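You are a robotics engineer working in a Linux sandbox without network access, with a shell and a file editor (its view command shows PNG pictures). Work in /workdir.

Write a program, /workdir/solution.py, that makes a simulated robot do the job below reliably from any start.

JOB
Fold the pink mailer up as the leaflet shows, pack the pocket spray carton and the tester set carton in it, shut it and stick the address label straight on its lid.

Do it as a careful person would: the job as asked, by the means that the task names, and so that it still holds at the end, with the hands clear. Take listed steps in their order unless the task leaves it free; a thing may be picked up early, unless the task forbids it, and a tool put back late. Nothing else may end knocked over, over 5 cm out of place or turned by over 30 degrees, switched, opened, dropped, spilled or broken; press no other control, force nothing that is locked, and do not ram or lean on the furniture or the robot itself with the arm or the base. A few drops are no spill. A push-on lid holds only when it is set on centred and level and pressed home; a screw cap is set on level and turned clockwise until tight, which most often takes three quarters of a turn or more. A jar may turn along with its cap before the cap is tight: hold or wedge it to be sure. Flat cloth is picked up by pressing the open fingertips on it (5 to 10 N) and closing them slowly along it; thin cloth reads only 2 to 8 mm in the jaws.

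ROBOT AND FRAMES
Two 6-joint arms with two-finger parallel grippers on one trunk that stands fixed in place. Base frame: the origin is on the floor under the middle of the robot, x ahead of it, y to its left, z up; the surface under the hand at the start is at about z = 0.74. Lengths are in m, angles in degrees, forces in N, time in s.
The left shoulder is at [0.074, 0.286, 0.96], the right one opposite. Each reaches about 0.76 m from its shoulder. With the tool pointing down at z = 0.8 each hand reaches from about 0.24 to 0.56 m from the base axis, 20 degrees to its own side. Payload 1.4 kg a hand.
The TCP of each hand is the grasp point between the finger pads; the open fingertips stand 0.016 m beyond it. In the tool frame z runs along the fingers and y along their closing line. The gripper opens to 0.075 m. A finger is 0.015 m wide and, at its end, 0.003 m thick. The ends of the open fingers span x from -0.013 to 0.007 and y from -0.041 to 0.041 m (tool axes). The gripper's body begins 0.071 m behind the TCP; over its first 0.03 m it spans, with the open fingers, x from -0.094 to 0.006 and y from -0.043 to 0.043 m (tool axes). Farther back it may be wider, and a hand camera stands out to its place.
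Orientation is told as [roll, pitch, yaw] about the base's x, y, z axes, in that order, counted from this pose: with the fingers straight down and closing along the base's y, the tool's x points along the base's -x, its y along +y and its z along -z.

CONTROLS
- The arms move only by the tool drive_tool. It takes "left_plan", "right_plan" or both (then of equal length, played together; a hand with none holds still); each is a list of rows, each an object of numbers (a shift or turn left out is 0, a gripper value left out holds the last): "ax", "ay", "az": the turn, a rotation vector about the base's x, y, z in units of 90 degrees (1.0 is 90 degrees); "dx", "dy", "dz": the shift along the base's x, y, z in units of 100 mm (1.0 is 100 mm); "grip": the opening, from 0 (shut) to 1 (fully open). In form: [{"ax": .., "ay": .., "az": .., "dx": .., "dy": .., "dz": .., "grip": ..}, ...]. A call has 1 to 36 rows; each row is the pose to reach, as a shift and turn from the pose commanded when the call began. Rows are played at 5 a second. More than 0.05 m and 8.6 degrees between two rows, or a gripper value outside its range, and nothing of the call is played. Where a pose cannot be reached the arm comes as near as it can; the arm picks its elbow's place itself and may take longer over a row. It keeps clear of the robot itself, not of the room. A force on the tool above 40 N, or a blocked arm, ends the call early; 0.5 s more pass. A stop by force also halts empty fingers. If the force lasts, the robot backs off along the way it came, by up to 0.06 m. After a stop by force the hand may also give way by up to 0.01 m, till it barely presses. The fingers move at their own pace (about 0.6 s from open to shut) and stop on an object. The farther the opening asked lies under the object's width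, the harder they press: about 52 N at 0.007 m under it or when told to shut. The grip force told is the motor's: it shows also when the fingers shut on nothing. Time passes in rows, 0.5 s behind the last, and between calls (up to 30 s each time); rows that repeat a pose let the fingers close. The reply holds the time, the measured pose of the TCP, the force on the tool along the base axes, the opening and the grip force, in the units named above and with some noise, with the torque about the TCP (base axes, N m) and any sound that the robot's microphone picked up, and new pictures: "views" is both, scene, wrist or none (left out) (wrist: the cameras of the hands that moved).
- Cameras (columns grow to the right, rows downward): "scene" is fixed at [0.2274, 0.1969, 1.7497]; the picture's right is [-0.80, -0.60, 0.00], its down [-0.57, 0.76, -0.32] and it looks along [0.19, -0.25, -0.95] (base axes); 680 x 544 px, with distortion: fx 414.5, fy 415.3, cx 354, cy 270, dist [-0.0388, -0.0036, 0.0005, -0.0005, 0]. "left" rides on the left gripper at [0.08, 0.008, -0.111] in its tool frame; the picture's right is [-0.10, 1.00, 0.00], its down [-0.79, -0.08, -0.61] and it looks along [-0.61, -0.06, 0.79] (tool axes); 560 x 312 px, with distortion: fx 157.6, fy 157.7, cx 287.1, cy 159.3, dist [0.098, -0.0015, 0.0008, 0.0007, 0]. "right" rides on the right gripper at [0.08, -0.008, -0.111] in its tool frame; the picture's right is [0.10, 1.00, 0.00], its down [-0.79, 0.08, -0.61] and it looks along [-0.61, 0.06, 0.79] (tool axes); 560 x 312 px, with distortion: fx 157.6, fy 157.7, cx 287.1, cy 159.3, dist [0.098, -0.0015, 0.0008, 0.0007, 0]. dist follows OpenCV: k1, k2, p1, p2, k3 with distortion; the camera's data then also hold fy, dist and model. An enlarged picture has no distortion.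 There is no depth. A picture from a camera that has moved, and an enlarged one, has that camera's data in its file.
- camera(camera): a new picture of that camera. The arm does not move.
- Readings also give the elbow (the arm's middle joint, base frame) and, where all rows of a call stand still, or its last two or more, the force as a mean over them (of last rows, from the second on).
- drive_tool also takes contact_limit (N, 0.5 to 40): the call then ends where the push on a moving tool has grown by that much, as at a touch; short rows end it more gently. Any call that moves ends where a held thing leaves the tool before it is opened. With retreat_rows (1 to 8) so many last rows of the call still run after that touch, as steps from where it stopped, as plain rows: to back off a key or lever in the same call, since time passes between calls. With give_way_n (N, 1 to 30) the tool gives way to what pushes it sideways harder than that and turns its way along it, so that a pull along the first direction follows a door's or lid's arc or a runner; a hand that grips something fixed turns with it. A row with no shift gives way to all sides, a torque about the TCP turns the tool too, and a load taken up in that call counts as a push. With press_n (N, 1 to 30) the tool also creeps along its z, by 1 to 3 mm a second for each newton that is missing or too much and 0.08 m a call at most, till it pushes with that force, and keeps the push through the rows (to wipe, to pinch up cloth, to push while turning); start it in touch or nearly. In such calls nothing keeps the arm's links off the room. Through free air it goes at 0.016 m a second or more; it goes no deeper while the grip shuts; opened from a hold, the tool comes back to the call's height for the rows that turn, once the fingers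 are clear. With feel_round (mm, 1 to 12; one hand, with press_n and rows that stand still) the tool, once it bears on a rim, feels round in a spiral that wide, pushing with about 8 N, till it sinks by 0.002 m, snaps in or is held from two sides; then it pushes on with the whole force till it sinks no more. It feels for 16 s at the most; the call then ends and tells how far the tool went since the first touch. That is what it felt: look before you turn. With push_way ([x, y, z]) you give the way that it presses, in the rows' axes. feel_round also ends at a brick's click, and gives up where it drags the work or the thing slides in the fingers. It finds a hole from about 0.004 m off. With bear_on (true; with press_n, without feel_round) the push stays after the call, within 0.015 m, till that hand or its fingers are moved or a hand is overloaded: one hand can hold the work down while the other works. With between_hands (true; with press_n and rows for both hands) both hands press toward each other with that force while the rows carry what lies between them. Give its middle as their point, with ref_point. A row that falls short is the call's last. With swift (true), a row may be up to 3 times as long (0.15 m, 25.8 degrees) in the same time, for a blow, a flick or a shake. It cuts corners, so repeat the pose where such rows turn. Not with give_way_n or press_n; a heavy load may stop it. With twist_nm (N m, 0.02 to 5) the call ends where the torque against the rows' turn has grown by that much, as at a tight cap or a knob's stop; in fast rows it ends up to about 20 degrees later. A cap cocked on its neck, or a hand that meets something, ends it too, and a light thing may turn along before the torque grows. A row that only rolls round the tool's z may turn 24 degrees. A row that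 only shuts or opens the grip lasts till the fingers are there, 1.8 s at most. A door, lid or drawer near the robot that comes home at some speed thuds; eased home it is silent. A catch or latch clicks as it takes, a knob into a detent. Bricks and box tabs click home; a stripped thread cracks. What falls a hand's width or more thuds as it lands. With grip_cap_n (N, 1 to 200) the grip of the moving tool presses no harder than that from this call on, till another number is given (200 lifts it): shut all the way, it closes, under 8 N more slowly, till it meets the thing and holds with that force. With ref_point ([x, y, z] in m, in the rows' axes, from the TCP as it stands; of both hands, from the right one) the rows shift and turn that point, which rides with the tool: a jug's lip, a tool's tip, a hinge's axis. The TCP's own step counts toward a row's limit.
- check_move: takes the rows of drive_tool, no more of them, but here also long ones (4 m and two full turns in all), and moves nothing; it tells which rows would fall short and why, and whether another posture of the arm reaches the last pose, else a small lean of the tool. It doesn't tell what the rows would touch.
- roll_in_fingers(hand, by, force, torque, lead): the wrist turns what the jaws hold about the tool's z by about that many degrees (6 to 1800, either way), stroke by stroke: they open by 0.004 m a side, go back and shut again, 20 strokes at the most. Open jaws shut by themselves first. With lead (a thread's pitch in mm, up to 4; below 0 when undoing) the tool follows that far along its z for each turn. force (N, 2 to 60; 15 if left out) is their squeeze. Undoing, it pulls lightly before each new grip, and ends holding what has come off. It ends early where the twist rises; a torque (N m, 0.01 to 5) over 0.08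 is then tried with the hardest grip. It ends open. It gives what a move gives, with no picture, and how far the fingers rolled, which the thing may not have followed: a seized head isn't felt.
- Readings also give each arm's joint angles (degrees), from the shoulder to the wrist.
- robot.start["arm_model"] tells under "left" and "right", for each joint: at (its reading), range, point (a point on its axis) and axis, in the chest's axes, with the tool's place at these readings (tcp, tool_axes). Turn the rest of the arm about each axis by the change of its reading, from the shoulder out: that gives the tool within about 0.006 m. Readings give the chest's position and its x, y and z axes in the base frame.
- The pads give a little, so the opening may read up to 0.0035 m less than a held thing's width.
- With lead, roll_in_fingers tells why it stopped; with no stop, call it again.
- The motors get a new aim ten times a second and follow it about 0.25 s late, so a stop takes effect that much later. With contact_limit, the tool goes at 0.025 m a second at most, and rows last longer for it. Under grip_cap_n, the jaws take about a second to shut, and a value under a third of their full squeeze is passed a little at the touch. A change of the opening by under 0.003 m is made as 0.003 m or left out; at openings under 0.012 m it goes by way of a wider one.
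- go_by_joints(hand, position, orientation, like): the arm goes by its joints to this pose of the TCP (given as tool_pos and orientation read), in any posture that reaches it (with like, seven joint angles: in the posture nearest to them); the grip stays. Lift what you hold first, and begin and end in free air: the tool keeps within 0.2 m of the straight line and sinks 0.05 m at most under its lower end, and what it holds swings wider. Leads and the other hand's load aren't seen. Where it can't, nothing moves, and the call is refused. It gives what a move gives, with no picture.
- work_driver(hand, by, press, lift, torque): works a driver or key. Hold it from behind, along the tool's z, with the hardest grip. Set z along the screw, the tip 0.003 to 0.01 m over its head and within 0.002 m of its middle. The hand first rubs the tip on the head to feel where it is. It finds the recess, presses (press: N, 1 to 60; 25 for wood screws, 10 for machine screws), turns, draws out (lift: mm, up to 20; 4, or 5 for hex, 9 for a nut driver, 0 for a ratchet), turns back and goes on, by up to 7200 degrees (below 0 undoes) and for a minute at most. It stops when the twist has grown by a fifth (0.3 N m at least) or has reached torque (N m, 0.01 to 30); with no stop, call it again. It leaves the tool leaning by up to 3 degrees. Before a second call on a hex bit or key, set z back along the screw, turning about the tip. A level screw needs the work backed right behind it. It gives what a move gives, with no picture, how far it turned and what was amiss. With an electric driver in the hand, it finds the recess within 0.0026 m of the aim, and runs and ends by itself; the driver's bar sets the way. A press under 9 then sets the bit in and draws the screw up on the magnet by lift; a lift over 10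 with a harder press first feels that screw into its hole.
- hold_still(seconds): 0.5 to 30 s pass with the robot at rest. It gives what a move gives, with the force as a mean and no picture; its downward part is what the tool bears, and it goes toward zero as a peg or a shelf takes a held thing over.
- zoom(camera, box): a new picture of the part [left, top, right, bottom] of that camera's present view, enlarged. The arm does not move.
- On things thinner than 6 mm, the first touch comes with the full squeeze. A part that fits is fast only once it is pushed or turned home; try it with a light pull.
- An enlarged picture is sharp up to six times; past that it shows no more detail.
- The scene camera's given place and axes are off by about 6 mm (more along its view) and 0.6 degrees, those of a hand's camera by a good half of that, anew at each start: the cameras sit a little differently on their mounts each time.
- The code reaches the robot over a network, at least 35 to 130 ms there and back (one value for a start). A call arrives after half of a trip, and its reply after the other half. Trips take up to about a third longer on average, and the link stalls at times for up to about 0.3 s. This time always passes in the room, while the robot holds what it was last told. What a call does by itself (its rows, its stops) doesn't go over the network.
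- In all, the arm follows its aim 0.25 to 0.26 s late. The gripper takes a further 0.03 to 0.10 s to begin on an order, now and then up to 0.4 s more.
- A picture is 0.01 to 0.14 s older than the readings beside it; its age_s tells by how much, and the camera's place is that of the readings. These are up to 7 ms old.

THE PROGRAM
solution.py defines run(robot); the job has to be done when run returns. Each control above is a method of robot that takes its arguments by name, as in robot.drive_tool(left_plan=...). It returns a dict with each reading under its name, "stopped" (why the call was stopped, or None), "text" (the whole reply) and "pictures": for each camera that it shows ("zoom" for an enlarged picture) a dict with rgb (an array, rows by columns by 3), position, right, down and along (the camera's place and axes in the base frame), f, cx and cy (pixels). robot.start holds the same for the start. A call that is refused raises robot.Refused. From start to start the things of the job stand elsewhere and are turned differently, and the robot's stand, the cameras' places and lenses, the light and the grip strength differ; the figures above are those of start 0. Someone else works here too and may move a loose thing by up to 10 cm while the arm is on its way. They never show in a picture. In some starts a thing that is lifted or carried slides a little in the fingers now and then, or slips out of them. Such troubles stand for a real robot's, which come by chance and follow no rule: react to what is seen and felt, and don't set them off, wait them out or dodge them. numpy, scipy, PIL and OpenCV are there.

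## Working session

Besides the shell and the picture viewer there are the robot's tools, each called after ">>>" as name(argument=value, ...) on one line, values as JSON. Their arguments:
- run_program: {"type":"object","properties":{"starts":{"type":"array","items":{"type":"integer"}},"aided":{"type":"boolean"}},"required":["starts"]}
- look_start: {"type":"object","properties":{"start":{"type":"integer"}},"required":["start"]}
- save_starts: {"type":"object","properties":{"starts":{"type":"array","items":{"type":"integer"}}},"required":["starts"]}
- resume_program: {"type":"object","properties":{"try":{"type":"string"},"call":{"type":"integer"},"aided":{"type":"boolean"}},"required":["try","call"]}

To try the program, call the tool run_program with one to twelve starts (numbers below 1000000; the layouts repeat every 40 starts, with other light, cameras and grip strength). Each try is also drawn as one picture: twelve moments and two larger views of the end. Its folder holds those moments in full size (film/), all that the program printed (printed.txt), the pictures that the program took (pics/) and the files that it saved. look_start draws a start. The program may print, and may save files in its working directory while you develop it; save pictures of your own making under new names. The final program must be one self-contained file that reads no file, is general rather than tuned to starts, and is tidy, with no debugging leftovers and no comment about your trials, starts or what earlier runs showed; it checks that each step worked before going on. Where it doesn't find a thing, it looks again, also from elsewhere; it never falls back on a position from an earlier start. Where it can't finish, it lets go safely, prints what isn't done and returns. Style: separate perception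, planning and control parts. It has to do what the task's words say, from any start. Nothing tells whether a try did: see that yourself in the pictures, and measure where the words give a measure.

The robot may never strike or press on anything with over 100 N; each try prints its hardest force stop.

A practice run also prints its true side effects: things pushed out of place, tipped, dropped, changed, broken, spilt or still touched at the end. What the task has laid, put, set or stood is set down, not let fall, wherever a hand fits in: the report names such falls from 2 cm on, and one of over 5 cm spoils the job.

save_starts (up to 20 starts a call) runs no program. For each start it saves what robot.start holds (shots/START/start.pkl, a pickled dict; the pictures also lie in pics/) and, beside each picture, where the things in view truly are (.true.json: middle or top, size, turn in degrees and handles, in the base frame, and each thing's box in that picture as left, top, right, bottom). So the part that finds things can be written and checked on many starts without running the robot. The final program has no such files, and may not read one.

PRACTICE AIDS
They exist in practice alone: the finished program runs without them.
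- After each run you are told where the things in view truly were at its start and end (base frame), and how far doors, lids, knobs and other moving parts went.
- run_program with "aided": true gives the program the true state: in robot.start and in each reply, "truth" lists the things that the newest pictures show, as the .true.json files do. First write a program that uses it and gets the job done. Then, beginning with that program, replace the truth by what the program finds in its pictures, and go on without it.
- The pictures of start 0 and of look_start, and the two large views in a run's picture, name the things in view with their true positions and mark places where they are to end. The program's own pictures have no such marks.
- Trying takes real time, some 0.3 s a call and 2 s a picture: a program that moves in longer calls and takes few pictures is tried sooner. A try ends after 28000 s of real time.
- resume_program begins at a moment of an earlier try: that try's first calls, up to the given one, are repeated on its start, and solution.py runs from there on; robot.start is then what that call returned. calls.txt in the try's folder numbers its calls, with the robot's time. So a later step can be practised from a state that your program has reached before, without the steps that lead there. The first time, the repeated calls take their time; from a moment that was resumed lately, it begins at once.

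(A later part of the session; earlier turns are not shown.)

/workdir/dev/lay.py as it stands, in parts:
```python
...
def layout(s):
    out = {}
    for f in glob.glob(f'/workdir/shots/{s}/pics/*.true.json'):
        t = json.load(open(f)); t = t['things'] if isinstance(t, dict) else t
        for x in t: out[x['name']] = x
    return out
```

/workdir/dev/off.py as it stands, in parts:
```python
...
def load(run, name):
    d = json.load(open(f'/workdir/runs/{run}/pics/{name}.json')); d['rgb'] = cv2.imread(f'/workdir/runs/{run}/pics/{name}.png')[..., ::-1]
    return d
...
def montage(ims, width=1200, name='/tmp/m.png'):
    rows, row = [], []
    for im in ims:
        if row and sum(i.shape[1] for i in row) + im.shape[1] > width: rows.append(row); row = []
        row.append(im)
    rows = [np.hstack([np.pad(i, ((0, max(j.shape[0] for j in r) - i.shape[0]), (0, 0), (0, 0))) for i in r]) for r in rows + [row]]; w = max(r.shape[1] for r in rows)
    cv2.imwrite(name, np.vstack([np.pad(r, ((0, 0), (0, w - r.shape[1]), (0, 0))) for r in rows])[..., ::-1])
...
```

```bash
cd /workdir && cat src/h_job.py dev/harness.py dev/mk.py dev/ed.py dev/env.py dev/off.py dev/lay.py dev/x6.py
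```

```text
# ============================================================== control: the job

PARKED = vec(-40, 5, 98, 72, 90, 0)


class Hands:
    """Moves of the two hands about the mailer and the other things."""

    def __init__(self, robot):
        self.rig = Rig(robot)
        self.base = None
        self.folds = {}
        self.things = {}
        self.loads = {hand: np.zeros((0, 4)) for hand in HANDS}
        self.ways_back = {}

    def go(self, hand, *stops, **options):
        if not self.rig.move({hand: list(stops)}, **options):
            raise Failure(f'the {hand} hand was stopped on its way')

    def room(self, hand, gap):
        other = self.rig[OTHER[hand]]
        blocks = [TABLE_TOP, *self.things.values()]
        if self.base is not None:
            blocks += mailer_blocks(self.base, self.folds)
        return Room(hand, np.vstack([hand_balls(gap), self.loads[hand]]), blocks, arm_balls(
            other.hand, other.aim.tool[None], np.vstack([GUARD_BALL, hand_balls(other.gap)])))

    def travel(self, hand, goal):
        """Through free air to a stop."""
        arm = self.rig[hand]
        gap = arm.aim.gap if goal.gap is None else goal.gap
        room = self.room(hand, max(gap, arm.gap))
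        options = []
        for path in plan_travel(room, arm.aim.tool, goal.tool)[:5]:
            gaps = np.interp(range(len(path)), (len(path) * 0.3, len(path) * 0.7), (arm.aim.gap, gap))
            options.append([Stop(tool, opening, speed=190) for tool, opening in zip(path, gaps)]
                           + [Stop(goal.tool, gap)])
        self.go(hand, *next((way for way in options if self.rig.can_follow(hand, way)), options[0]))
        arm.learn_sag()

    def park(self, *hands):
        for hand in hands:
            goal = tool_pose(hand, PARKED)
            if np.linalg.norm((self.rig[hand].aim.tool - goal)[:3, 3]) > 5:
                self.travel(hand, Stop(goal))

    def play(self, hand, way):
        self.go(hand, *(stop.placed(self.base) for stop in way))

    def work(self, hand, way):
        """Go to the start of a way that is given in the mailer's axes and follow it."""
        self.travel(hand, way[0].placed(self.base))
        self.play(hand, way[1:])

    def back_off(self, hand, shift):
        """Ease the push, then draw back."""
        here = Stop(self.rig[hand].tool)
        self.go(hand, here, here.moved(shift))

    def pinch(self, hand, place):
        crease = GRIPS[place][0]
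        way = pinch_way(hand, place, self.folds[crease])
        self.work(hand, way)
        self.ways_back[hand] = (way[0].tool - way[1].tool)[:3, 3]
        if not 0.6 < self.rig[hand].gap < 5:
            raise Failure('the fingers missed the card')

    def let_go(self, hand):
        if hand in self.ways_back:
            here = Stop(self.rig[hand].tool)
            self.go(hand, here, here.but(gap=44, rest=0.4),
                    here.moved(self.base[:3, :3] @ self.ways_back.pop(hand), speed=100))

    def carry(self, hand, goal):
        """Slide the mailer to a pose by what the hand pinches."""
        aim = self.rig[hand].aim
        held = inverse(self.base) @ aim.tool
        self.go(hand, *(Stop(between(self.base, goal, part) @ held, speed=80)
                        for part in np.linspace(0, 1, 10)), Stop(push=aim.push))
        self.base = goal

    def roll_side_wall(self, hand):
        holder = OTHER[hand]
        held = self.rig[holder].aim
        loose = held.but(push=(0, 0, 0), speed=80)
        way, lifts = scoop_way(hand)
        self.travel(hand, way[0].placed(self.base))
        self.go(holder, loose, loose.moved(UP * lifts[0]))
        self.play(hand, way[1:2])
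        self.rig.move({holder: [loose.moved(UP * lift, speed=200) for lift in lifts[2:]],
                       hand: [stop.placed(self.base).but(speed=200) for stop in way[2:]]})
        self.go(holder, loose.but(speed=LANDING), held)
        self.play(hand, roll_way(hand))
        self.seat_tab(hand)

    def seat_tab(self, hand):
        """Lean on the inner wall, then free the outer one: the pad drags the tab into its slot."""
        holder, arm = OTHER[hand], self.rig[hand]
        outward = self.base[:3, 0] * -SIDE[hand]
        held, leaning = self.rig[holder].aim, Stop(arm.tool, push=outward * 8.5 - UP * 12)
        self.rig.move({hand: [leaning], holder: [Stop(push=outward * -4 - UP * 12)]})
        self.go(hand, leaning.moved(outward * 4 - UP * 2, gap=15, rest=0.8))
        self.rig.move({hand: [Stop(arm.tool)], holder: [held]})
        self.go(hand, Stop(gap=24, rest=0.4))
        self.back_off(hand, arm.tool[:3, 2] * -75)

    def pack(self, name, floor):
        hand, carton = 'left', self.things.pop(name)
        goal = self.base @ pose((0, -3, floor + carton.size[2] / 2), turn((7, 0, 0)))
        room = self.room(hand, FULL_GAP); room.blocks = room.blocks[1:]
        ease, grip, low = plan_packing(room, carton, goal)
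        note(ease, joints_for(hand, grip), joints_for(hand, low))
        grip, low = Stop(grip, FULL_GAP, speed=50), Stop(low, 0, speed=40)
        self.travel(hand, grip.moved(UP * 35))
        self.go(hand, grip)
        self.go(hand, Stop(gap=0, rest=1.2), grip_cap_n=20)
        self.go(hand, grip.moved(UP * 30, gap=0))
        self.loads[hand] = carton_balls(grip.tool, carton)
        self.travel(hand, low.moved(self.base[:3, :3] @ vec(0, -9, 70)))
        self.go(hand, low)
        self.loads[hand] = np.zeros((0, 4))
        self.go(hand, Stop(gap=carton.size[1] + 4, rest=0.6), grip_cap_n=200)
        self.back_off(hand, self.base[:3, :3] @ vec(0, -10, 80))


import pickle, time
np.set_printoptions(precision=1, suppress=True, linewidth=220)
LAST = {}; KNOWN = {}; SEEN = {}; OPT = dict(split=(), quiet=False)
NAMES = {'pink mailer ' + k: v for k, v in {'front wall': 'front', 'back wall': 'back', 'lid': 'lid', 'tuck flap': 'tuck', **{f'{s} {a}': b + m for s, m in (('left', '-'), ('right', '+')) for a, b in (('front ear', 'front ear'), ('back ear', 'back ear'), ('outer wall', 'outer'), ('wall top', 'top'), ('inner wall', 'inner'), ('lid wing', 'wing'))}}.items()}
SHORT = {'front': 'F', 'back': 'B', 'lid': 'L', 'tuck': 'T', **{a + m: b + m for m in '+-' for a, b in (('front ear', 'fe'), ('back ear', 'be'), ('outer', 'o'), ('top', 't'), ('inner', 'i'), ('wing', 'w'))}}
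def note(*a):
    print(*[round(float(x), 2) if isinstance(x, (float, np.floating)) else x for x in a])
def absorb(t):
    if t is None: return
    LAST['truth'] = t = t['things'] if isinstance(t, dict) else t
    SEEN.update({x['name']: x for x in t}); KNOWN.update({NAMES[x['name']]: x['now'] for x in t if x['name'] in NAMES})
def angles(every=False):
    was = LAST.setdefault('shown', {}); o = []
    for k, v in sorted(KNOWN.items()):
        if abs(v - was.get(k, 0)) >= 1.5 or (every and abs(v) > 1.5): o.append(f'{SHORT[k]}={v:.0f}'); was[k] = v
    return ' '.join(o)
def true_place(name):
    t = SEEN[name]; return LAST.get('gauge', np.eye(4)) @ flat_pose(t['centre'][0] * 1000, t['centre'][1] * 1000, t['yaw'])
def true_base(): return true_place('pink mailer')
class Spy:
    def __init__(s, robot): s.robot = robot; s.start = robot.start; s.Refused = robot.Refused; s.n = 0; absorb(robot.start.get('truth'))
    def __getattr__(s, name):
        def call(**kw):
            r = getattr(s.robot, name)(**kw); s.n += 1
            absorb(r.get('truth') or None)
            if 'time_s' in r: LAST['t'] = r['time_s']
            ex = [l for l in r['text'].split('\n') if l and not l.startswith(('left_', 'right_', 'chest', 'time_s', 'left joints', 'right joints', 'truth', 'stops so far'))]
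            if r.get('stopped'): print('!!STOP', r['stopped'][:110])
            elif name == 'check_move':
                if 'short' in r['text']: print('  check:', r['text'][r['text'].find('('):][:80])
            elif ex and name not in ('camera', 'zoom'): print('!!', [e.replace('out of reach, approached as far as the arm can', 'short')[:130] for e in ex])
            return r
        return call
def st(job, tag, *hands):
    aided = LAST.get('truth') is not None
    if aided: job.rig.robot.camera(camera='scene')
    base = np.eye(4) if job.base is None else job.base; inv = inverse(base); out = ''
    def I(v): return '[' + ' '.join(str(int(round(x))) for x in v) + ']'
    for h in hands:
        a = job.rig[h]; out += f' {h[0]}{I(apply(inv, a.tip))} lag{I(inv[:3,:3] @ a.lag)} F{I(inv[:3,:3] @ a.load)} g{a.gap:.0f}'
    if aided and 'pink mailer' in SEEN and job.base is not None:
        m = SEEN['pink mailer']; out += f' box{I(apply(inv, true_base()[:3, 3] + UP * (m["centre"][2] * 1000 - 741)))}y{wrap(yaw_of(true_base()) - yaw_of(base)):.0f}' + (f't{m["tilt"]}' if m['tilt'] else '')
    print(f'{tag}:{out} {angles()}')
def save(job, name):
    r = job.rig
    d = dict(arms={h: dict(sag=r[h].sag, offsets=r[h].offsets, mount=r[h].mount, command=r[h].command, aim=(r[h].aim.tool, r[h].aim.gap, r[h].aim.push)) for h in HANDS},
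             known=KNOWN, seen=SEEN, scene_error=r.scene_error, scene_place=r.scene_place, call=r.robot.n + (STATE['call'] if STATE else 0),
             things={k: (b.frame, b.size) for k, b in job.things.items()},
             job={k: v for k, v in job.__dict__.items() if k not in ('rig', 'survey', 'scene', 'things') and not callable(v)})
    pickle.dump(d, open(name + '.pkl', 'wb')); print('SAVED', name, d['call'], 't', LAST.get('t'))
def trace(job, *names):
    """print the state after these methods; ways of steps named in OPT['split'] stop by stop"""
    for name in names:
        def wrapped(*a, _f=getattr(job, name), _n=name, **k):
            hands = [h for h in a[:1] if isinstance(h, str) and h in HANDS]
            try: return _f(*a, **k)
            finally: st(job, ' '.join([_n] + [x for x in a[1:] if isinstance(x, str)]), *hands)
        setattr(job, name, wrapped)
def slowly(job, hand, way, marks=None, tag=''):
    job.travel(hand, way[0].placed(job.base))
    for k, s in enumerate(way[1:], 1):
        job.play(hand, [s])
        if (marks is None and s.rest) or (marks and k in marks) or k == len(way) - 1: st(job, f'{tag}{k}', hand)
def begin(robot, kind=None):
    if STATE and 'scene' not in robot.start.get('pictures', {}):
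        robot.start.setdefault('pictures', {})['scene'] = {'position': STATE['scene_place'] / 1000}
    spy = Spy(robot)
    if STATE and 'left_tool_pos' not in robot.start:
        p = robot.start['pictures']; spy.start = dict(spy.hold_still(seconds=0.5)); spy.start['pictures'] = p
    job = (kind or globals().get('Job', Hands))(spy)
    if STATE:
        for h in HANDS: job.rig[h].__dict__.update(STATE['arms'][h]); job.rig[h].aim = Stop(*job.rig[h].aim)
        job.rig.scene_error = STATE['scene_error']; job.__dict__.update(STATE['job'])
        job.things = {k: Block(*v) for k, v in STATE.get('things', {}).items()}
        KNOWN.update(STATE.get('known', {})); SEEN.update(STATE.get('seen', {})); job.scene = job.rig.view('scene')
        if not hasattr(job, 'gauge') and SEEN: set_gauge(job)
        LAST['gauge'] = getattr(job, 'gauge', np.eye(4)); angles()
    return job
SNAPS = []
def snap(job, cam='scene', size=150, box=None):
    if cam == 'scene': v = job.rig.view('scene', job.scene.box_round(apply(job.base, [(a * size, b * size, c) for a in (-1, 1) for b in (-1, 1) for c in (0, 100)])))
    else: v = job.rig.view(cam, box)
    h = 270; SNAPS.append(cv2.resize(v.rgb, (v.rgb.shape[1] * h // v.rgb.shape[0], h), interpolation=cv2.INTER_AREA))
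    rows, row = [], []
    for im in SNAPS:
        if sum(i.shape[1] for i in row) + im.shape[1] > 1100: rows.append(row); row = []
        row.append(im)
    rows = [np.hstack(r) for r in rows + [row]]; w = max(r.shape[1] for r in rows)
    cv2.imwrite('snaps.png', np.vstack([np.pad(r, ((0, 0), (0, w - r.shape[1]), (0, 0))) for r in rows])[..., ::-1])
    return v
def set_gauge(job):
    job.rig.view('scene'); LAST['gauge'] = np.eye(4); job.gauge = LAST['gauge'] = job.base @ inverse(true_base())
def cheat(job, things=True):
    job.rig.view('scene'); job.base = true_base(); job.folds.update(KNOWN)
    for k, n in (('feeder', 'label feeder'), ('spray', 'pocket spray carton'), ('tester', 'tester set carton')):
        if things and n in SEEN and np.linalg.norm(true_place(n)[:2, 3] - job.base[:2, 3]) > 80: job.things[k] = Block.standing(true_place(n), vec(*SEEN[n]['size']) * 1000)
"""mk.py experiment.py [run/state]: build a practice solution.py"""
import sys, glob, pickle, base64
src = ''.join(open(f).read() for f in sorted(glob.glob('/workdir/src/*.py')))
src += open('/workdir/dev/harness.py').read()
if len(sys.argv) > 2:
    raw = open(f'/workdir/runs/{sys.argv[2]}.pkl', 'rb').read(); print('resume at call', pickle.loads(raw)['call'])
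    src += f'import base64\nSTATE = pickle.loads(base64.b64decode({base64.b64encode(raw)!r}))\n'
else: src += 'STATE = None\n'
src += open(sys.argv[1]).read()
compile(src, 'solution.py', 'exec'); open('/workdir/solution.py', 'w').write(src)
def sub(f,a,b):
    f='/workdir/src/'+f if '/' not in f else f
    s=open(f).read(); assert s.count(a)==1,(f,a,s.count(a)); open(f,'w').write(s.replace(a,b))
def cut(f,a,b,new=''):
    """replace from marker a up to marker b (None: end of file)"""
    f='/workdir/src/'+f if '/' not in f else f
    s=open(f).read(); assert s.count(a)==1,(f,a,s.count(a)); i=s.index(a); j=len(s) if b is None else s.index(b,i+1)
    open(f,'w').write(s[:i]+new+s[j:])
def add(f,new): open('/workdir/src/'+f,'a').write(new)
import glob
exec(''.join(open(f).read() for f in sorted(glob.glob('/workdir/src/*.py'))))
np.set_printoptions(precision=1, suppress=True, linewidth=220)
"""offline loading of a run's pictures"""
exec(open('/workdir/dev/env.py').read())
import json, pickle, re, os
def load(run, name):
    d = json.load(open(f'/workdir/runs/{run}/pics/{name}.json')); d['rgb'] = cv2.imread(f'/workdir/runs/{run}/pics/{name}.png')[..., ::-1]
    return d
class FakeRobot:
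    def __init__(s, run):
        s.start = pickle.load(open(f'/workdir/shots/{int(run.split("start")[1]) % 40}/start.pkl', 'rb'))
def views(run):
    rig = Rig(FakeRobot(run)); on = {h: inverse(rig[h].reading) @ View(load(run, '000_' + h)).told for h in HANDS}
    out = []; last = 'scene'
    for f in sorted(glob.glob(f'/workdir/runs/{run}/pics/*.png')):
        n = os.path.basename(f)[:-4]
        if n.startswith('000'): continue
        v = View(load(run, n)); v.name = n; cam = n[4:]
        if cam == 'zoom': cam = 'scene' if v.told[2, 3] > 1500 else last
        if cam != 'scene': v.hand = last = cam; v.reading = v.told @ inverse(on[cam]); v.gap = 75
        out.append(v)
    return rig, out
def place(rig, v):
    v.frame = rig.scene_error @ v.told if not v.hand else camera_place(v, rig[v.hand].shifted(v.reading, rig[v.hand].offsets), rig[v.hand].mount)
def montage(ims, width=1200, name='/tmp/m.png'):
    rows, row = [], []
    for im in ims:
        if row and sum(i.shape[1] for i in row) + im.shape[1] > width: rows.append(row); row = []
        row.append(im)
    rows = [np.hstack([np.pad(i, ((0, max(j.shape[0] for j in r) - i.shape[0]), (0, 0), (0, 0))) for i in r]) for r in rows + [row]]; w = max(r.shape[1] for r in rows)
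    cv2.imwrite(name, np.vstack([np.pad(r, ((0, 0), (0, w - r.shape[1]), (0, 0))) for r in rows])[..., ::-1])
def dots(v, px, col=(255, 255, 0), im=None):
    im = np.ascontiguousarray(v.rgb).copy() if im is None else im
    for p in px[v.contains(px)]: im[int(round(p[1])), int(round(p[0]))] = col
    return im
exec(open('/workdir/dev/env.py').read())
import json
def layout(s):
    out = {}
    for f in glob.glob(f'/workdir/shots/{s}/pics/*.true.json'):
        t = json.load(open(f)); t = t['things'] if isinstance(t, dict) else t
        for x in t: out[x['name']] = x
    return out
def run(robot):
    job = begin(robot); rig = job.rig; cheat(job)
    lab = job.base @ pose((20, 0, 60))
    def side(tag, pic=True):
        v = rig.view('left')
        if pic: v = snap(job, 'left', box=v.box_round(apply(lab, [(0, b, z) for b in (-80, 70) for z in (-20, 70)])))
        rig.view('scene'); t = SEEN['address label']; a = rig['right']
        print(tag, apply(inverse(lab), a.tip), 'lag', lab[:3,:3].T @ a.lag, 'F', lab[:3,:3].T @ a.load, 'g', round(a.gap,1), apply(inverse(true_base()), true_place('address label')[:3,3])[:2], t['yaw'], t['tilt'], t['foot_top_z'])
    g = LabelGrip('right', 62, 12, -1); src = true_place('address label') @ pose((0, -7, 75))
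    way = [s.placed(src) for s in g.take_way()]
    job.travel('right', way[0]); job.go('right', *way[1:], *(g.at(v, w).placed(src) for v, w in ((-20, 25), (-10, 50), (0, 85))))
    rig.view('right'); rig.view('right', (200, 60, 380, 180)); t = SEEN['address label']; print(t)
    save(job, 'peeled')
    job.travel('left', Stop(tip_at(apply(lab, (-175, 0, 25)), lean('left',45,0,-90)), 75))
    g.slope = 48
    free = 66
    def on(angle, lift=0): return g.at(40 - free * cosd(angle), free * sind(angle) + lift).placed(lab)
    job.loads['right'] = np.c_[apply(inverse(g.at(0,0).tool), [(u, 50*cosd(55), -50*sind(55)) for u in (-20,20)]), [14,14]]
    job.travel('right', on(50, 25)); job.go('right', on(50, 5)); rig['right'].learn_sag(); side('over')
    for a in (40, 25, 10, 4):
        job.go('right', on(a)); side(a, a in (25, 4))
    save(job, 'laid')
    job.go('right', g.at(-26, 4, 24, rest=1).placed(lab)); side('open')
    job.go('right', g.at(-35, 4, 24).placed(lab)); side('back')
    job.go('right', g.at(-55, 4, 24).placed(lab)); side('back')
    job.go('right', g.at(-75, 30, 24).placed(lab)); side('away')
    save(job, 'free')
```

```bash
cd /workdir && cat src_old/e_plan.py && sed -n 1,250p src_old/f_job.py
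```

```text
# ============================================================== planning

LID_LEFT, LID_AWAY = 0.0, -90.0


class Hinge:
    """A place on a crease, from which points are named by radius and angle (mailer axes)."""

    def __init__(self, name, station=0.0, folds=None):
        panel = PANELS[name]
        frame = panel_frames(np.eye(4), folds or {})[panel.parent]
        self.origin = apply(frame, panel.pivot + abs(panel.axis) * station)
        self.up = frame[:3, 2]
        self.out = frame[:3, :3] @ np.cross(UP, panel.axis)

    def ray(self, angle):
        return self.out * cosd(angle) + self.up * sind(angle)

    def at(self, radius, angle, behind=0.0):
        """The point on the flap when folded to `angle`, or so far off its outer face."""
        return self.origin + radius * self.ray(angle) + behind * self.ray(angle - 90)


BLANK_MIDDLE = vec(0, 41, 0)


def pressing_spots():
    """Spots well inside the flat blank."""
    grid = np.array([(u, v, CARD + 1) for u in range(-180, 181, 20) for v in range(-80, 241, 20)])
    inside = np.any([[cv2.pointPolygonTest(panel.outline[:, :2].astype(np.float32), spot[:2], False) >= 0
                      for spot in grid] for panel in PANELS.values()], 0)
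    inset = np.linalg.norm(grid[:, None] - RIM, axis=2).min(1)
    return grid[inside & (inset > 24)]


def pressing_tool(hand, point):
    """The tool pose for pressing on a point of the table; it tilts ahead to reach far ones."""
    far = np.linalg.norm((point - SHOULDER * (1, SIDE[hand], 1))[:2])
    return tip_at(point, lean(hand, 22, np.clip((far - 400) / 6, 0, 30)))


def between(start, goal, part, middle=BLANK_MIDDLE):
    """A pose of the mailer on the way between two others."""
    here, there = apply(start, middle), apply(goal, middle)
    return (pose((there - here) * part)
            @ about(here, UP * wrap(yaw_of(goal) - yaw_of(start)) * part) @ start)


def plan_drag(start, goal):
    """Two spots to press on, and as much of the way to the goal as both hands can follow."""
    spots = pressing_spots()
    path = [between(start, goal, part) for part in np.linspace(0, 1, 19)]
    places = np.array([apply(base, spots) for base in path])
    room = {hand: np.array([[min(joint_room(hand, pressing_tool(hand, point)), (point[0] - 250) / 4)
                             for point in step] for step in places]) for hand in HANDS}
    apart = places[:, :, None, 1] - places[:, None, :, 1]
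    ease = np.minimum(np.minimum(room['left'][:, :, None], room['right'][:, None, :]) - 6,
                      (apart - 90) / 4)
    ease = np.minimum.accumulate(ease, 0)
    span = np.linalg.norm(spots[:, None] - spots, axis=2)
    off_centre = np.linalg.norm((spots[:, None] + spots) / 2 - BLANK_MIDDLE, axis=2)
    steps = (ease > 0).sum(0) * (span > 150)
    score = steps + np.minimum(span, 260) / 30 - off_centre / 60 + np.clip(ease[-1], 0, 10) / 10
    left, right = np.unravel_index(np.where(steps > 1, score, -99).argmax(), score.shape)
    if steps[left, right] < 2:
        raise Failure('the blank lies out of reach')
    return {'left': spots[left], 'right': spots[right]}, path[:steps[left, right]]


# ============================================================== the job

PARKED = vec(-40, 5, 98, 72, 90, 0)
FINGERTIP_BOX = (200, 100, 380, 200)
LANDING = 14
MARK = {'left': '-', 'right': '+'}
GRIPS = {'front': ('front', 45, 38, 40), 'back': ('back', 50, 138, 40), 'wing': ('back', 64, 112, 70)}


class Job:
    def __init__(self, robot):
        self.rig = Rig(robot)
        self.survey = Survey(self.rig)
        self.base = None
        self.facing = LID_LEFT
        self.folds = {}

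    # ---------------------------------------------------------- moves

    def go(self, hand, *stops, **options):
        return self.rig.move({hand: list(stops)}, **options)

    def travel(self, hand, goal, height=150):
        """Through free air to a stop, no lower on the way than `height` over the table."""
        goal = goal if isinstance(goal, Stop) else Stop(goal)
        arm = self.rig[hand]
        way = arm.swing_to(goal.tool, TABLE + height)
        arrived = self.go(hand, way[0], *(Stop(tool, goal.gap) for tool in way[1:]))
        if arrived:
            arm.learn_sag()
        return arrived

    def park(self, *hands, height=150):
        self.rig.move({hand: self.rig[hand].swing_to(tool_pose(hand, PARKED), TABLE + height)
                       for hand in hands})

    def stop(self, point, rotation, gap=None, push=NO_PUSH, across=0.0):
        """A stop with its point and push in the mailer's axes; the tool turns with the mailer."""
        askew = turn((0, 0, wrap(yaw_of(self.base) - self.facing)))
        return Stop(tip_at(apply(self.base, point), askew @ rotation, across), gap,
                    self.base[:3, :3] @ push)

    def hold_down(self, hand, spot, rotation, force, height=60):
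        """Press the shut fingertips on the base."""
        point = vec(*spot, CARD + 1)
        self.travel(hand, self.stop(point + UP * 14, rotation, 0), height)
        self.go(hand, self.stop(point, rotation), Stop(push=UP * -force), speed=LANDING)

    def back_off(self, hand, distance, rise=0.0):
        """Ease the push, then draw back along the fingers."""
        tool = self.rig[hand].tool
        self.go(hand, tool, pose(UP * rise - tool[:3, 2] * distance) @ tool, speed=120)

    # ---------------------------------------------------------- looking

    def scene_close_up(self, points):
        return self.rig.view('scene', self.scene.box_round(points))

    def find_blank(self):
        self.park(*HANDS)
        self.scene = self.rig.view('scene')
        rough, score = find_blank(self.scene)
        self.base = refit_blank(self.scene, rough)[0]

    def calibrate(self, first):
        """Picture the flat blank from the scene camera and from many poses of each hand."""
        survey = self.survey
        survey.blank_lies_at(self.base)
        survey.add_picture(self.scene_close_up(apply(self.base, RIM)), self.base, 0.5)
        looks = [(150, 10, 5, 0), (60, 10, 10, -60)] if first else [
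            (50, 0, 10, 0), (50, 45, 10, 0), (60, 15, 25, 20), (60, 10, 0, -70), (110, 10, 5, 0)]
        for hand in HANDS:
            for k, (height, inward, forward, yaw) in enumerate(looks):
                rotation = lean(hand, inward, forward, yaw)
                spot = apply(survey.blank, (0, 20, height))
                tool = within_reach(hand, tip_at(spot - rotation[:, 2] * (1, 1, 0) * 40, rotation))
                self.travel(hand, Stop(tool, FULL_GAP), 50 if k else 150)
                view, base, doubt = self.rig.view(hand), survey.blank, 0.5
                if first and k == 0:
                    base, doubt = find_blank(view, [yaw_of(base)])[0], 1
                ok = survey.add_picture(view, base, doubt)
                if not first and k in (0, 3):
                    survey.add_fingertips(self.rig.view(hand, FINGERTIP_BOX))
                if first or k in (0, len(looks) - 1):
                    survey.settle()
                if not ok: note('look', hand, k, ok)
            self.park(hand)
        self.base = survey.blank
        note('survey', len(survey.fingertips), survey.misfit(survey.values).std(), abs(survey.misfit(survey.values)).max())

    # ---------------------------------------------------------- placing

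    def drag(self, goal):
        """Press both hands on the flat blank and draw it towards a pose."""
        force = 13
        spots, path = plan_drag(self.base, goal)
        places = {hand: [apply(base, spots[hand]) for base in path] for hand in HANDS}
        tools = {hand: [pressing_tool(hand, point) for point in places[hand]] for hand in HANDS}
        self.rig.move({hand: [Stop(tool, 0) for tool in self.rig[hand].swing_to(
            pose(UP * 16) @ tools[hand][0], TABLE + 100)] for hand in HANDS})
        self.rig.move({hand: [tools[hand][0], Stop(push=UP * -force)] for hand in HANDS},
                      speed=LANDING)
        ways = {}
        for hand in HANDS:
            steps = np.diff(places[hand], axis=0)
            pull = steps.sum(0)
            ways[hand] = [Stop(tool, push=force * (0.5 * unit(step) - UP))
                          for tool, step in zip(tools[hand][1:], steps)] + [Stop(push=UP * -force)]
        self.rig.move(ways, speed=70)
        self.rig.move({hand: [self.rig[hand].tool, pose(UP * 30) @ self.rig[hand].tool]
                       for hand in HANDS}, speed=80)

    # ---------------------------------------------------------- folding

    def lift_edge(self, hand, hinge, radius, angle, force, tilt, moment, hold=0, gap=40):
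        """Raise a flap that lies on the table by a finger's pad set against its far edge."""
        rotation = lean(hand, tilt)

        def pad(point, push=NO_PUSH):
            return self.stop(point, rotation, gap, push, SIDE[hand] * gap / 2)

        def raised(a):
            lift = moment * min(1, a / 18) / radius
            return pad(hinge.at(radius, a), lift * hinge.ray(a + 90) - force * hinge.ray(a))

        outside = hinge.at(radius + 9, 0) + UP * 0.5
        self.travel(hand, pad(outside + UP * 14), 50)
        self.go(hand, pad(outside), pad(outside, UP * -3), speed=LANDING)
        self.go(hand, pad(hinge.at(radius, 0), UP * -3 - hinge.out * (force + 2)), speed=20)
        self.go(hand, *map(raised, np.linspace(0, angle, 6)), speed=50)
        st(self, 'lifted', hand)
        if hold:
            self.rig.wait(hold)
        self.go(hand, pad(hinge.at(radius + 2, angle * 0.7)), pad(hinge.at(radius + 12, angle * 0.5)), speed=80)
        st(self, 'let go', hand)

    def raise_back_wall(self):
        hinge = Hinge('back')
        self.hold_down('right', (0, -30), lean('right', 40), 18)
        self.lift_edge('left', hinge, TUCK_END - HALF_V, 34, 5, 6, 180, 1)

        def tip(radius, angle, inward, behind=4, moment=140):
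            return self.stop(hinge.at(radius, angle, behind), lean('left', inward), 0,
                             hinge.ray(angle + 90) * moment / radius)

        self.go('left', tip(240, 10, 40, 0, 0), tip(222, 1.5, 40, 0, 0))
        self.go('left', tip(200, 2, 40, 0, 0), tip(192, 12, 45), *(tip(185, a, 50) for a in range(20, 77, 14)), speed=100)
        st(self, 'up', 'left')
        self.go('left', tip(100, 84, 55), tip(46, 90, 55), speed=100)
        st(self, 'down', 'left')
        self.go('left', *(tip(46, a, 50) for a in range(100, 121, 10)), speed=40)
        st(self, '120', 'left', 'right')
        for a in (135, 150, 160):
            self.go('left', tip(46, a - 7, 45), tip(46, a, 45, moment=180), speed=40)
            st(self, a, 'left', 'right')
        snap(self)
        self.rig.wait(30)
        self.rig.wait(30)
        st(self, 'waited', 'left')
        self.go('left', *(tip(46, a, 50, moment=m) for a, m in ((140, 100), (120, 50), (100, 0), (75, 0))),
                tip(80, 50, 50, moment=0), speed=60)
        st(self, 'free', 'left'); snap(self)
        self.back_off('right', 100, 20)

    def prise_front_wall(self):
        rotation = lean('left', 35, 5)
        self.hold_down('left', (25, 30), rotation, 18)
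        self.go('left', self.stop(vec(25, 30, CARD + 1), rotation, push=vec(0, -5, -18)))
        self.lift_edge('right', Hinge('front', 30), LID_V - HALF_V, 26, 12, 5, 220, 2)
        self.back_off('left', 40)

    def raise_front_wall(self):
        hinge = Hinge('front', 35)
        radius = LID_V - HALF_V
        self.park('right')
        self.go('left', self.stop(vec(-20, 130, 240), lean('left', 20, 10)))
        self.hold_down('left', (-50, 18), lean('left', 0, 32), 15, 240)
        gap = 24

        def pad(point, inward, push=NO_PUSH):
            return self.stop(point, lean('right', inward), gap, push, -gap / 2)

        def bent(radius, angle, inward, moment=150):
            return pad(hinge.at(radius, angle, 1), inward, hinge.ray(angle + 90) * moment / radius)

        outside = hinge.at(radius + 8, 0) + UP
        self.go('right', pad(outside + UP * 12, 20))
        self.go('right', pad(outside, 20), pad(outside, 20, UP * -2), speed=LANDING)
        self.go('right', pad(hinge.at(radius - 2, 0), 20, UP * -2 - hinge.out * 7), speed=20)
        st(self, 'under', 'right')
        self.go('right', *(pad(hinge.at(radius - 3, a), 20, hinge.ray(a + 90) * 2.5 - hinge.out * 4) for a in (8, 20, 32, 45)), speed=40)
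        st(self, '45', 'right', 'left')
        self.go('right', bent(50, 60, 28), bent(46, 75, 35), bent(46, 90, 42), speed=40)
        st(self, '90', 'right')
        self.go('right', bent(46, 105, 45), bent(46, 120, 45), speed=40)
        st(self, '120', 'right')
        self.go('right', bent(46, 135, 45), bent(46, 150, 45, 300), speed=40)
        st(self, '150', 'right', 'left'); snap(self)
        self.rig.wait(30)
        self.rig.wait(30)
        st(self, 'waited', 'right')
        self.go('right', *(bent(46, a, 45, m) for a, m in ((135, 100), (120, 50), (100, 0), (70, 0))), speed=60)
        st(self, 'free', 'right'); snap(self)
        self.back_off('right', 60, 30)
        self.go('left', self.rig['left'].tool, pose(UP * 200) @ self.rig['left'].tool)

    def wall_grip(self, hand, wall, angle, gap=0, push=NO_PUSH):
        """The stop at which the hand pinches the front wall, or the lid at its top or wing."""
        crease, station, radius, inward = GRIPS[wall]
        point = Hinge(crease, -SIDE[hand] * station).at(radius, angle)
        return self.stop(point, lean(hand, inward, 0, -90), gap, push)

    def pinch(self, hand, wall):
        """Take hold of a standing wall and keep it upright."""
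        grip = self.wall_grip(hand, wall, self.folds[GRIPS[wall][0]] - 2, 60)
        away = {'front': UP * 45, 'back': UP * 95, 'wing': -grip.tool[:3, 2] * 85}[wall]
        self.travel(hand, Stop(pose(away) @ grip.tool, 60), 250 if wall == 'back' else 150)
        self.go(hand, grip, speed=80)
        self.go(hand, self.wall_grip(hand, wall, 90, 30), speed=60)
        self.go(hand, Stop(gap=0), Stop(gap=0), Stop(gap=0), self.wall_grip(hand, wall, 90, push=UP * -5))
        self.away = away
        st(self, 'pinched', hand)

    def let_go(self, hand):
        tool = self.rig[hand].tool
        self.go(hand, tool, Stop(gap=44), Stop(gap=44), Stop(gap=44), pose(self.away) @ tool, speed=100)

    def poke(self, hand, tips, returns, height):
        """Push a small flap round and far beyond its place, so that it stays there."""
        self.travel(hand, tips[0], height)
        self.go(hand, *tips[1:], speed=70)
        st(self, 'bent', hand)
        self.rig.wait(8)
        self.go(hand, *returns, speed=90)
        st(self, 'free', hand)

    def fold_ear(self, hand, wall):
        back = wall == 'back'
        hinge = Hinge(f'{wall} ear{MARK[hand]}', (HALF_V + 26) * (1 if back else -1), {wall: 89})

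        def tip(angle, radius=36, behind=5, moment=45):
            part = np.clip(angle / 130, 0, 1)
            rotation = lean(hand, 45 + 17 * part, 35 * part if back else 20 - 13 * part)
            return self.stop(hinge.at(radius, angle, behind) - UP * 8 * part, rotation, 0,
                             hinge.ray(angle + 90) * moment / radius)

        start = tip(0, 38, 22, 0)
        self.poke(hand, [Stop(pose(UP * 45) @ start.tool, 0), start, tip(0, 38, 5, 0),
```

```bash
cd /workdir && sed -n 250,394p src_old/f_job.py | head -150; cat dev/x7.py; cat > /tmp/l.py <<'E'
exec(open('/workdir/dev/lay.py').read())
for s in range(20):
    L=layout(s); o=f'{s:2d}'
    for n in ('pink mailer','pocket spray carton','tester set carton','label feeder','leaflet'):
        t=[v for k,v in L.items() if k==n or (n=='leaflet' and 'leaflet' in k)]
        o+=' | '+' '.join(f"{x['centre'][0]*1000:.0f},{x['centre'][1]*1000:.0f},{x['yaw']:.0f}" for x in t)
    print(o)
L=layout(0)
for k,v in L.items():
    if 'mailer ' not in k: print(k,{a:b for a,b in v.items() if a!='name'})
E
python3 /tmp/l.py
```

```text
        self.poke(hand, [Stop(pose(UP * 45) @ start.tool, 0), start, tip(0, 38, 5, 0),
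                         *map(tip, range(15, 151, 15))],
                  [*(tip(a, moment=0) for a in (130, 110, 90, 70)),
                   Stop(pose(UP * 40) @ tip(45, 50).tool)], 90)

    def fold_wing(self, hand):
        hinge = Hinge('wing' + MARK[hand], LID_V + 60, {'back': 89})

        def tip(angle, radius=38, behind=5, moment=45):
            part = np.clip(angle / 130, 0, 1)
            return self.stop(hinge.at(radius, angle, behind), lean(hand, 60, 35 * part), 0,
                             hinge.ray(angle + 90) * moment / radius)

        self.poke(hand, [tip(0, 75, 30, 0), tip(0, 38, 30, 0), tip(0, 38, 5, 0),
                         *map(tip, range(15, 166, 15))],
                  [*(tip(a, moment=0) for a in (140, 115, 90, 65)), tip(45, 70, moment=0)], 130)

    def fold_tuck(self, hand):
        hinge = Hinge('tuck', -SIDE[hand] * 15, {'back': 89})

        def tip(angle, radius=36, behind=4, moment=120):
            return self.stop(hinge.at(radius, angle, behind), lean(hand, 25, 5, -90), 0,
                             hinge.ray(angle + 90) * moment / radius)

        self.poke(hand, [tip(0, 75, 25, 0), tip(0, 38, 25, 0), tip(0, 38, 4, 0),
                         *map(tip, range(15, 106, 15))],
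                  [*(tip(a, moment=0) for a in (85, 65, 45)), tip(35, 75, moment=0)], 240)

    def shut_lid(self, hand):
        station = -SIDE[hand] * 5

        def straddle(lid, tuck, gap, forward, push=NO_PUSH, radius=33):
            """The front finger on the tuck flap, the other one over the lid."""
            point = Hinge('tuck', station, {'back': 89, 'lid': lid}).at(radius, tuck, 1.5)
            return self.stop(point, lean(hand, 12, forward, -90), gap, push, -SIDE[hand] * gap / 2)

        first = straddle(0, 55, 56, 0)
        self.travel(hand, Stop(pose(UP * 25) @ first.tool, 56), 230)
        for step in ((0, 65, 56, 0), (10, 85, 56, 0, vec(0, -0.5, -2)), (25, 95, 52, 0, vec(0, 0, -2.5)), (40, 104, 46, 5, vec(0, 0, -2.5)),
                     (52, 112, 40, 14, vec(0, 0, -2.5)), (60, 112, 38, 20, vec(0, 0, -2.5)), (68, 110, 38, 24, vec(0, 0, -2.5))):
            self.go(hand, straddle(*step), speed=50)
            st(self, step[:2], hand)
        snap(self)
        lid = Hinge('lid', station, {'back': 89})

        def press(angle, gap, force):
            return self.stop(lid.at(68, angle, 1.5), lean(hand, 12, 20, -90), gap, UP * -force, SIDE[hand] * gap / 2)

        self.go(hand, press(68, 60, 3), speed=40); st(self, 'released', hand)
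        self.go(hand, press(80, 70, 4), press(90, 70, 5), Stop(push=UP * -10), speed=30)
        st(self, 'down', hand)
        self.rig.wait(10)
        self.back_off(hand, 80)
        st(self, 'off', hand)

    def roll_side_wall(self, hand):
        s, holder = SIDE[hand], OTHER[hand]
        hinge = Hinge('outer' + MARK[hand], -13)

        def tip(radius, angle, inward, forward, behind=4, moment=90):
            return self.stop(hinge.at(radius, angle, behind), lean(hand, inward, forward), 0,
                             hinge.ray(angle + 90) * moment / radius)

        def below(radius, angle, lift):
            return self.stop(hinge.at(radius, angle) + UP * lift, lean(hand, 55, 10 + angle / 5), 0)

        held = self.rig[holder].aim
        self.travel(hand, below(148, -11, 100), 90)
        self.go(holder, held.tool, pose(UP * 100) @ held.tool, speed=80)
        st(self, 'lifted', holder)
        self.go(hand, below(114, -15, 100), speed=70)
        steps = [(np.interp(lift, (4, 80, 100), (90, 100, 114)), np.interp(lift, (4, 100), (42, -15)), lift)
                 for lift in range(94, 3, -10)]
        self.rig.move({holder: [pose(UP * lift) @ held.tool for _, _, lift in steps],
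                       hand: [below(*step) for step in steps]})
        self.go(holder, held.tool, held, speed=LANDING)
        st(self, 'under', hand, holder)
        self.go(hand, tip(70, 58, 55, 25), tip(45, 70, 55, 28), tip(45, 92, 50, 28, moment=150), speed=70)
        st(self, 'outer up', hand)

        def inner(inside, height, inward, gap, push=(0, 0)):
            """The inner finger's tip, so far inside the side crease and over the table."""
            point = hinge.origin - hinge.out * inside + UP * height
            return self.stop(point, lean(hand, inward, 28), gap, UP * push[1] - hinge.out * push[0], -s * gap / 2)

        self.go(hand, inner(-4, 92, 45, 0, (2, 0)), inner(12, 94, 45, 0, (2.5, -0.5)), speed=70)
        self.go(hand, inner(28, 86, 35, 30, (2, -1.5)), inner(38, 66, 22, 54, (1, -2.5)), speed=50)
        st(self, 'level', hand)
        self.go(hand, inner(36, 48, 15, 48, (0, -2.5)), inner(30, 33, 8, 38, (0, -2)), inner(24, 24, 0, 29, (0, -1)), speed=40)
        self.rig.heard = ''
        self.go(hand, inner(15, 22, 0, 19), inner(7, 22, 0, 8), Stop(gap=0), Stop(gap=0), Stop(gap=0), speed=20)
        st(self, 'shut', hand)

    def seat_tab(self, hand, pull=8, force=13):
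        """Lean on the inner wall, then free the outer one: the pad drags the tab into its slot."""
        holder = OTHER[hand]
        tool, held = self.rig[hand].tool, self.rig[holder].aim
        outward = self.base[:3, 0] * -SIDE[hand]
        self.rig.move({hand: [Stop(tool, push=outward * pull - UP * force)],
                       holder: [Stop(push=outward * -pull / 2 - UP * 12)]})
        st(self, 'loaded', hand, holder)
        self.go(hand, *[Stop(pose(outward * 4 - UP * 2) @ tool, 15, outward * pull - UP * force)] * 5)
        st(self, 'freed', hand)
        self.rig.move({hand: [self.rig[hand].tool], holder: [held]})
        self.go(hand, *[Stop(gap=24)] * 3)
        self.back_off(hand, 70)
        st(self, 'off', hand)

    def press_wall_top(self, hand, station=-3):
        point = vec(-SIDE[hand] * (HALF_U - 3), station, WALL + CARD)
        rotation = lean(hand, 12, 22, -70)
        self.travel(hand, self.stop(point + UP * 14, rotation, 0), 80)
        self.go(hand, self.stop(point, rotation), Stop(push=UP * -12), speed=LANDING)
        self.back_off(hand, 40)
        st(self, 'off', hand)

    def carry(self, hand, goal):
        """Slide the mailer to a pose by the wall that the hand pinches."""
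        aim = self.rig[hand].aim
        held = inverse(self.base) @ aim.tool
        self.go(hand, *(between(self.base, goal, part, vec(0, 0, 0)) @ held for part in np.linspace(0, 1, 10)),
                Stop(push=aim.push), speed=80, turn_speed=30)
        self.base = goal
        st(self, 'carried', hand)

    def pack(self, place, size, floor):
        hand, arm = 'left', self.rig['left']
        depth, tilt = 9, 12
        point = apply(place, (0, 0, size[2] - depth))
        options = [tip_at(point, place[:3, :3] @ turn((0, 0, k)) @ turn((0, -tilt, 0)) @ DOWN) for k in (0, 180)]
        grip = max(options, key=lambda tool: joint_room(hand, tool))
        self.travel(hand, Stop(pose(UP * 30) @ grip, FULL_GAP), 120)
        self.go(hand, grip, speed=50)
        self.go(hand, *[Stop(gap=0)] * 7, grip_cap_n=20)
        st(self, 'gripped', hand)
        self.go(hand, pose(UP * 30) @ grip, speed=60)
        rotation = lean(hand, 0, 7) @ inverse(pose(rotation=DOWN))[:3, :3] @ lean(hand, tilt, 0, -90)
        low = self.stop(vec(0, -3, floor + size[2] - depth), rotation)
        self.travel(hand, pose(UP * 70 - self.base[:3, 1] * 9) @ low.tool, 110)
        self.go(hand, low, speed=40)
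        st(self, 'lowered', hand); snap(self)
        self.go(hand, *[Stop(gap=size[1] + 4)] * 3, grip_cap_n=200)
        st(self, 'opened', hand)
        self.back_off(hand, 80)
        st(self, 'out', hand)
import re
def run(robot):
    job = begin(robot); rig = job.rig
    job.park(*HANDS)
    def rows(hand, tools):
        a = rig[hand]; keep = a.command, a.aim
        p = a.plan([Stop(t, 0) for t in tools]); a.command, a.aim = keep
        return p
    def first(text):
        m = re.search(r'row (\d+)[^\n]*?(body|other arm|that pose|itself|own)', text)
        return (int(m.group(1)), m.group(2)) if m else None
    shown = False
    for name, R in (('down', lean('right')), ('f30', lean('right', 0, 30)), ('i45f30', lean('right', 45, 30)), ('i40y', lean('right', 40, 0, -90)), ('y', lean('right', 0, 0, -90))):
        out = []
        for z in (750, 830, 920, 1000):
            for y in (0, -120, -300):
                xs = np.arange(380, 100, -10)
                tools = [tip_at(vec(380, -150, 950), R)] + [tip_at(vec(x, y, z), R) for x in xs]
                t = robot.check_move(right_plan=rows('right', tools))['text']
                if not shown: print(t[:500]); shown = True
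                f = first(t); out.append(f'{xs[f[0]-2]}{f[1][0]}' if f else '-')
            out.append('|')
        print(name, ' '.join(out))
    for name, L, R in (('down', (0, 0, 0), (0, 0, 0)), ('yaw', (0, 0, -90), (0, 0, -90)), ('in20', (20, 0, 0), (20, 0, 0)), ('y40/f28', (40, 0, -90), (0, 28, 0)), ('y40/y12', (40, 0, -90), (12, 22, -70))):
        out = []
        for dx, dz in ((0, 0), (60, 0), (0, 100)):
            ys = np.arange(-220, 60, 10)
            r = [tip_at(vec(380, y, 770), lean('right', *R)) for y in ys]
            l = [tip_at(vec(380 + dx, 40, 770 + dz), lean('left', *L))] * len(ys)
            f = first(robot.check_move(right_plan=rows('right', r), left_plan=rows('left', l))['text'])
            out.append(f'{40 - ys[f[0]-1]}{f[1][0]}' if f else '-')
        print(name, out)
 0 | 380,-168,91 | 270,190,-132 | 451,222,76 |  | 
 1 | 490,-77,-66 | 435,255,137 | 613,194,-76 | 526,-381,-56 | 
 2 | 455,-29,-131 | 349,158,20 | 463,245,-15 | 424,-303,-103 | 
 3 | 496,-137,-1 | 385,206,97 | 631,233,-146 | 468,-414,-121 | 
 4 | 289,6,-83 | 242,289,-132 | 520,275,1 |  | 
 5 | 341,105,132 | 327,306,28 | 528,297,-125 |  | 
 6 | 340,3,-76 | 274,252,51 | 448,224,4 |  | 
 7 | 374,27,-110 | 369,295,-34 | 517,297,-145 |  | 
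 8 | 373,-42,-104 | 312,270,-3 | 465,223,-25 |  | 
 9 | 474,-18,76 | 376,257,57 | 226,242,61 | 317,-251,-78 | 
10 | 519,53,161 | 397,320,-111 | 558,330,-47 | 476,-325,-90 | 
11 | 407,-54,8 | 256,326,38 | 409,368,-105 | 376,-275,-90 | 
12 | 447,26,-68 | 400,293,7 | 500,311,-100 |  | 
13 | 424,-44,36 | 455,360,97 | 633,167,99 |  | 
14 | 334,58,-158 | 261,303,-180 | 401,308,153 |  | 
15 | 356,13,-105 | 317,301,79 | 447,301,22 |  | 
16 | 407,-42,-108 | 441,219,39 | 560,308,-55 |  | 
17 | 330,-9,-153 | 281,172,77 | 472,195,159 |  | 
18 | 431,48,-116 | 380,272,-138 | 620,220,113 | 341,-239,-87 | 
19 | 458,41,-121 | 377,347,168 | 584,355,-75 | 423,-253,-87 | 
pink mailer {'centre': [0.38, -0.168, 0.741], 'size': [0.174, 0.102, 0.002], 'yaw': 91.0, 'tilt': 0, 'foot_top_z': [0.74, 0.742], 'box': [158, 125, 240, 171]}
pocket spray carton {'centre': [0.27, 0.19, 0.749], 'size': [0.095, 0.052, 0.018], 'yaw': -132.0, 'tilt': 0, 'foot_top_z': [0.74, 0.758], 'box': [332, 39, 401, 106]}
tester set carton {'centre': [0.451, 0.222, 0.748], 'size': [0.082, 0.046, 0.017], 'yaw': 76.0, 'tilt': 0, 'foot_top_z': [0.74, 0.757], 'box': [349, 144, 390, 165]}
address label {'centre': [0.459, -0.388, 0.815], 'size': [0.06, 0.08, 0.0], 'yaw': -117.0, 'tilt': 0, 'foot_top_z': [0.815, 0.816], 'box': [95, 192, 140, 220]}
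```

View /workdir/start0/pics/000_scene.png

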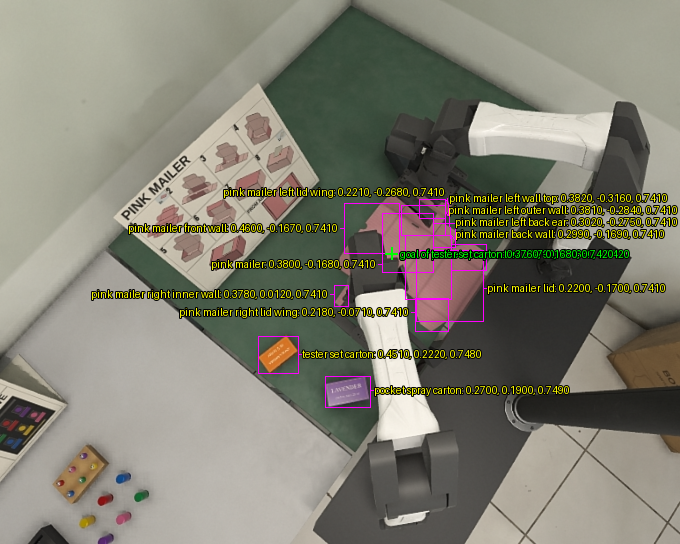

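```bash
cd /workdir && ls runs/002*/pics runs/003*/pics | head -60; ls pics | head; cat runs/062_start11/calls.txt | tail -3
```

```text
runs/002_start8/pics:
000_left.json
000_left.png
000_right.json
000_right.png
000_scene.json
000_scene.png
003_scene.json
003_scene.png
004_zoom.json
004_zoom.png
005_zoom.json
005_zoom.png
006_zoom.json
006_zoom.png
007_zoom.json
007_zoom.png
008_zoom.json
008_zoom.png
009_zoom.json
009_zoom.png
010_zoom.json
010_zoom.png

runs/003_start8/pics:
000_left.json
000_left.png
000_right.json
000_right.png
000_scene.json
000_scene.png
003_right.json
003_right.png
445 851.1 s camera
446 851.3 s zoom
447 851.6 s camera
```

```bash
cd /workdir && cat > /tmp/a.py <<'E'
exec(open('/workdir/dev/off.py').read())
ims=[cv2.resize(load('002_start8',f'{k:03d}_zoom')['rgb'],None,fx=.4,fy=.4,interpolation=cv2.INTER_AREA) for k in range(4,11)]
montage(ims,1100)
E
python3 /tmp/a.py
```

```text
(no output)
```

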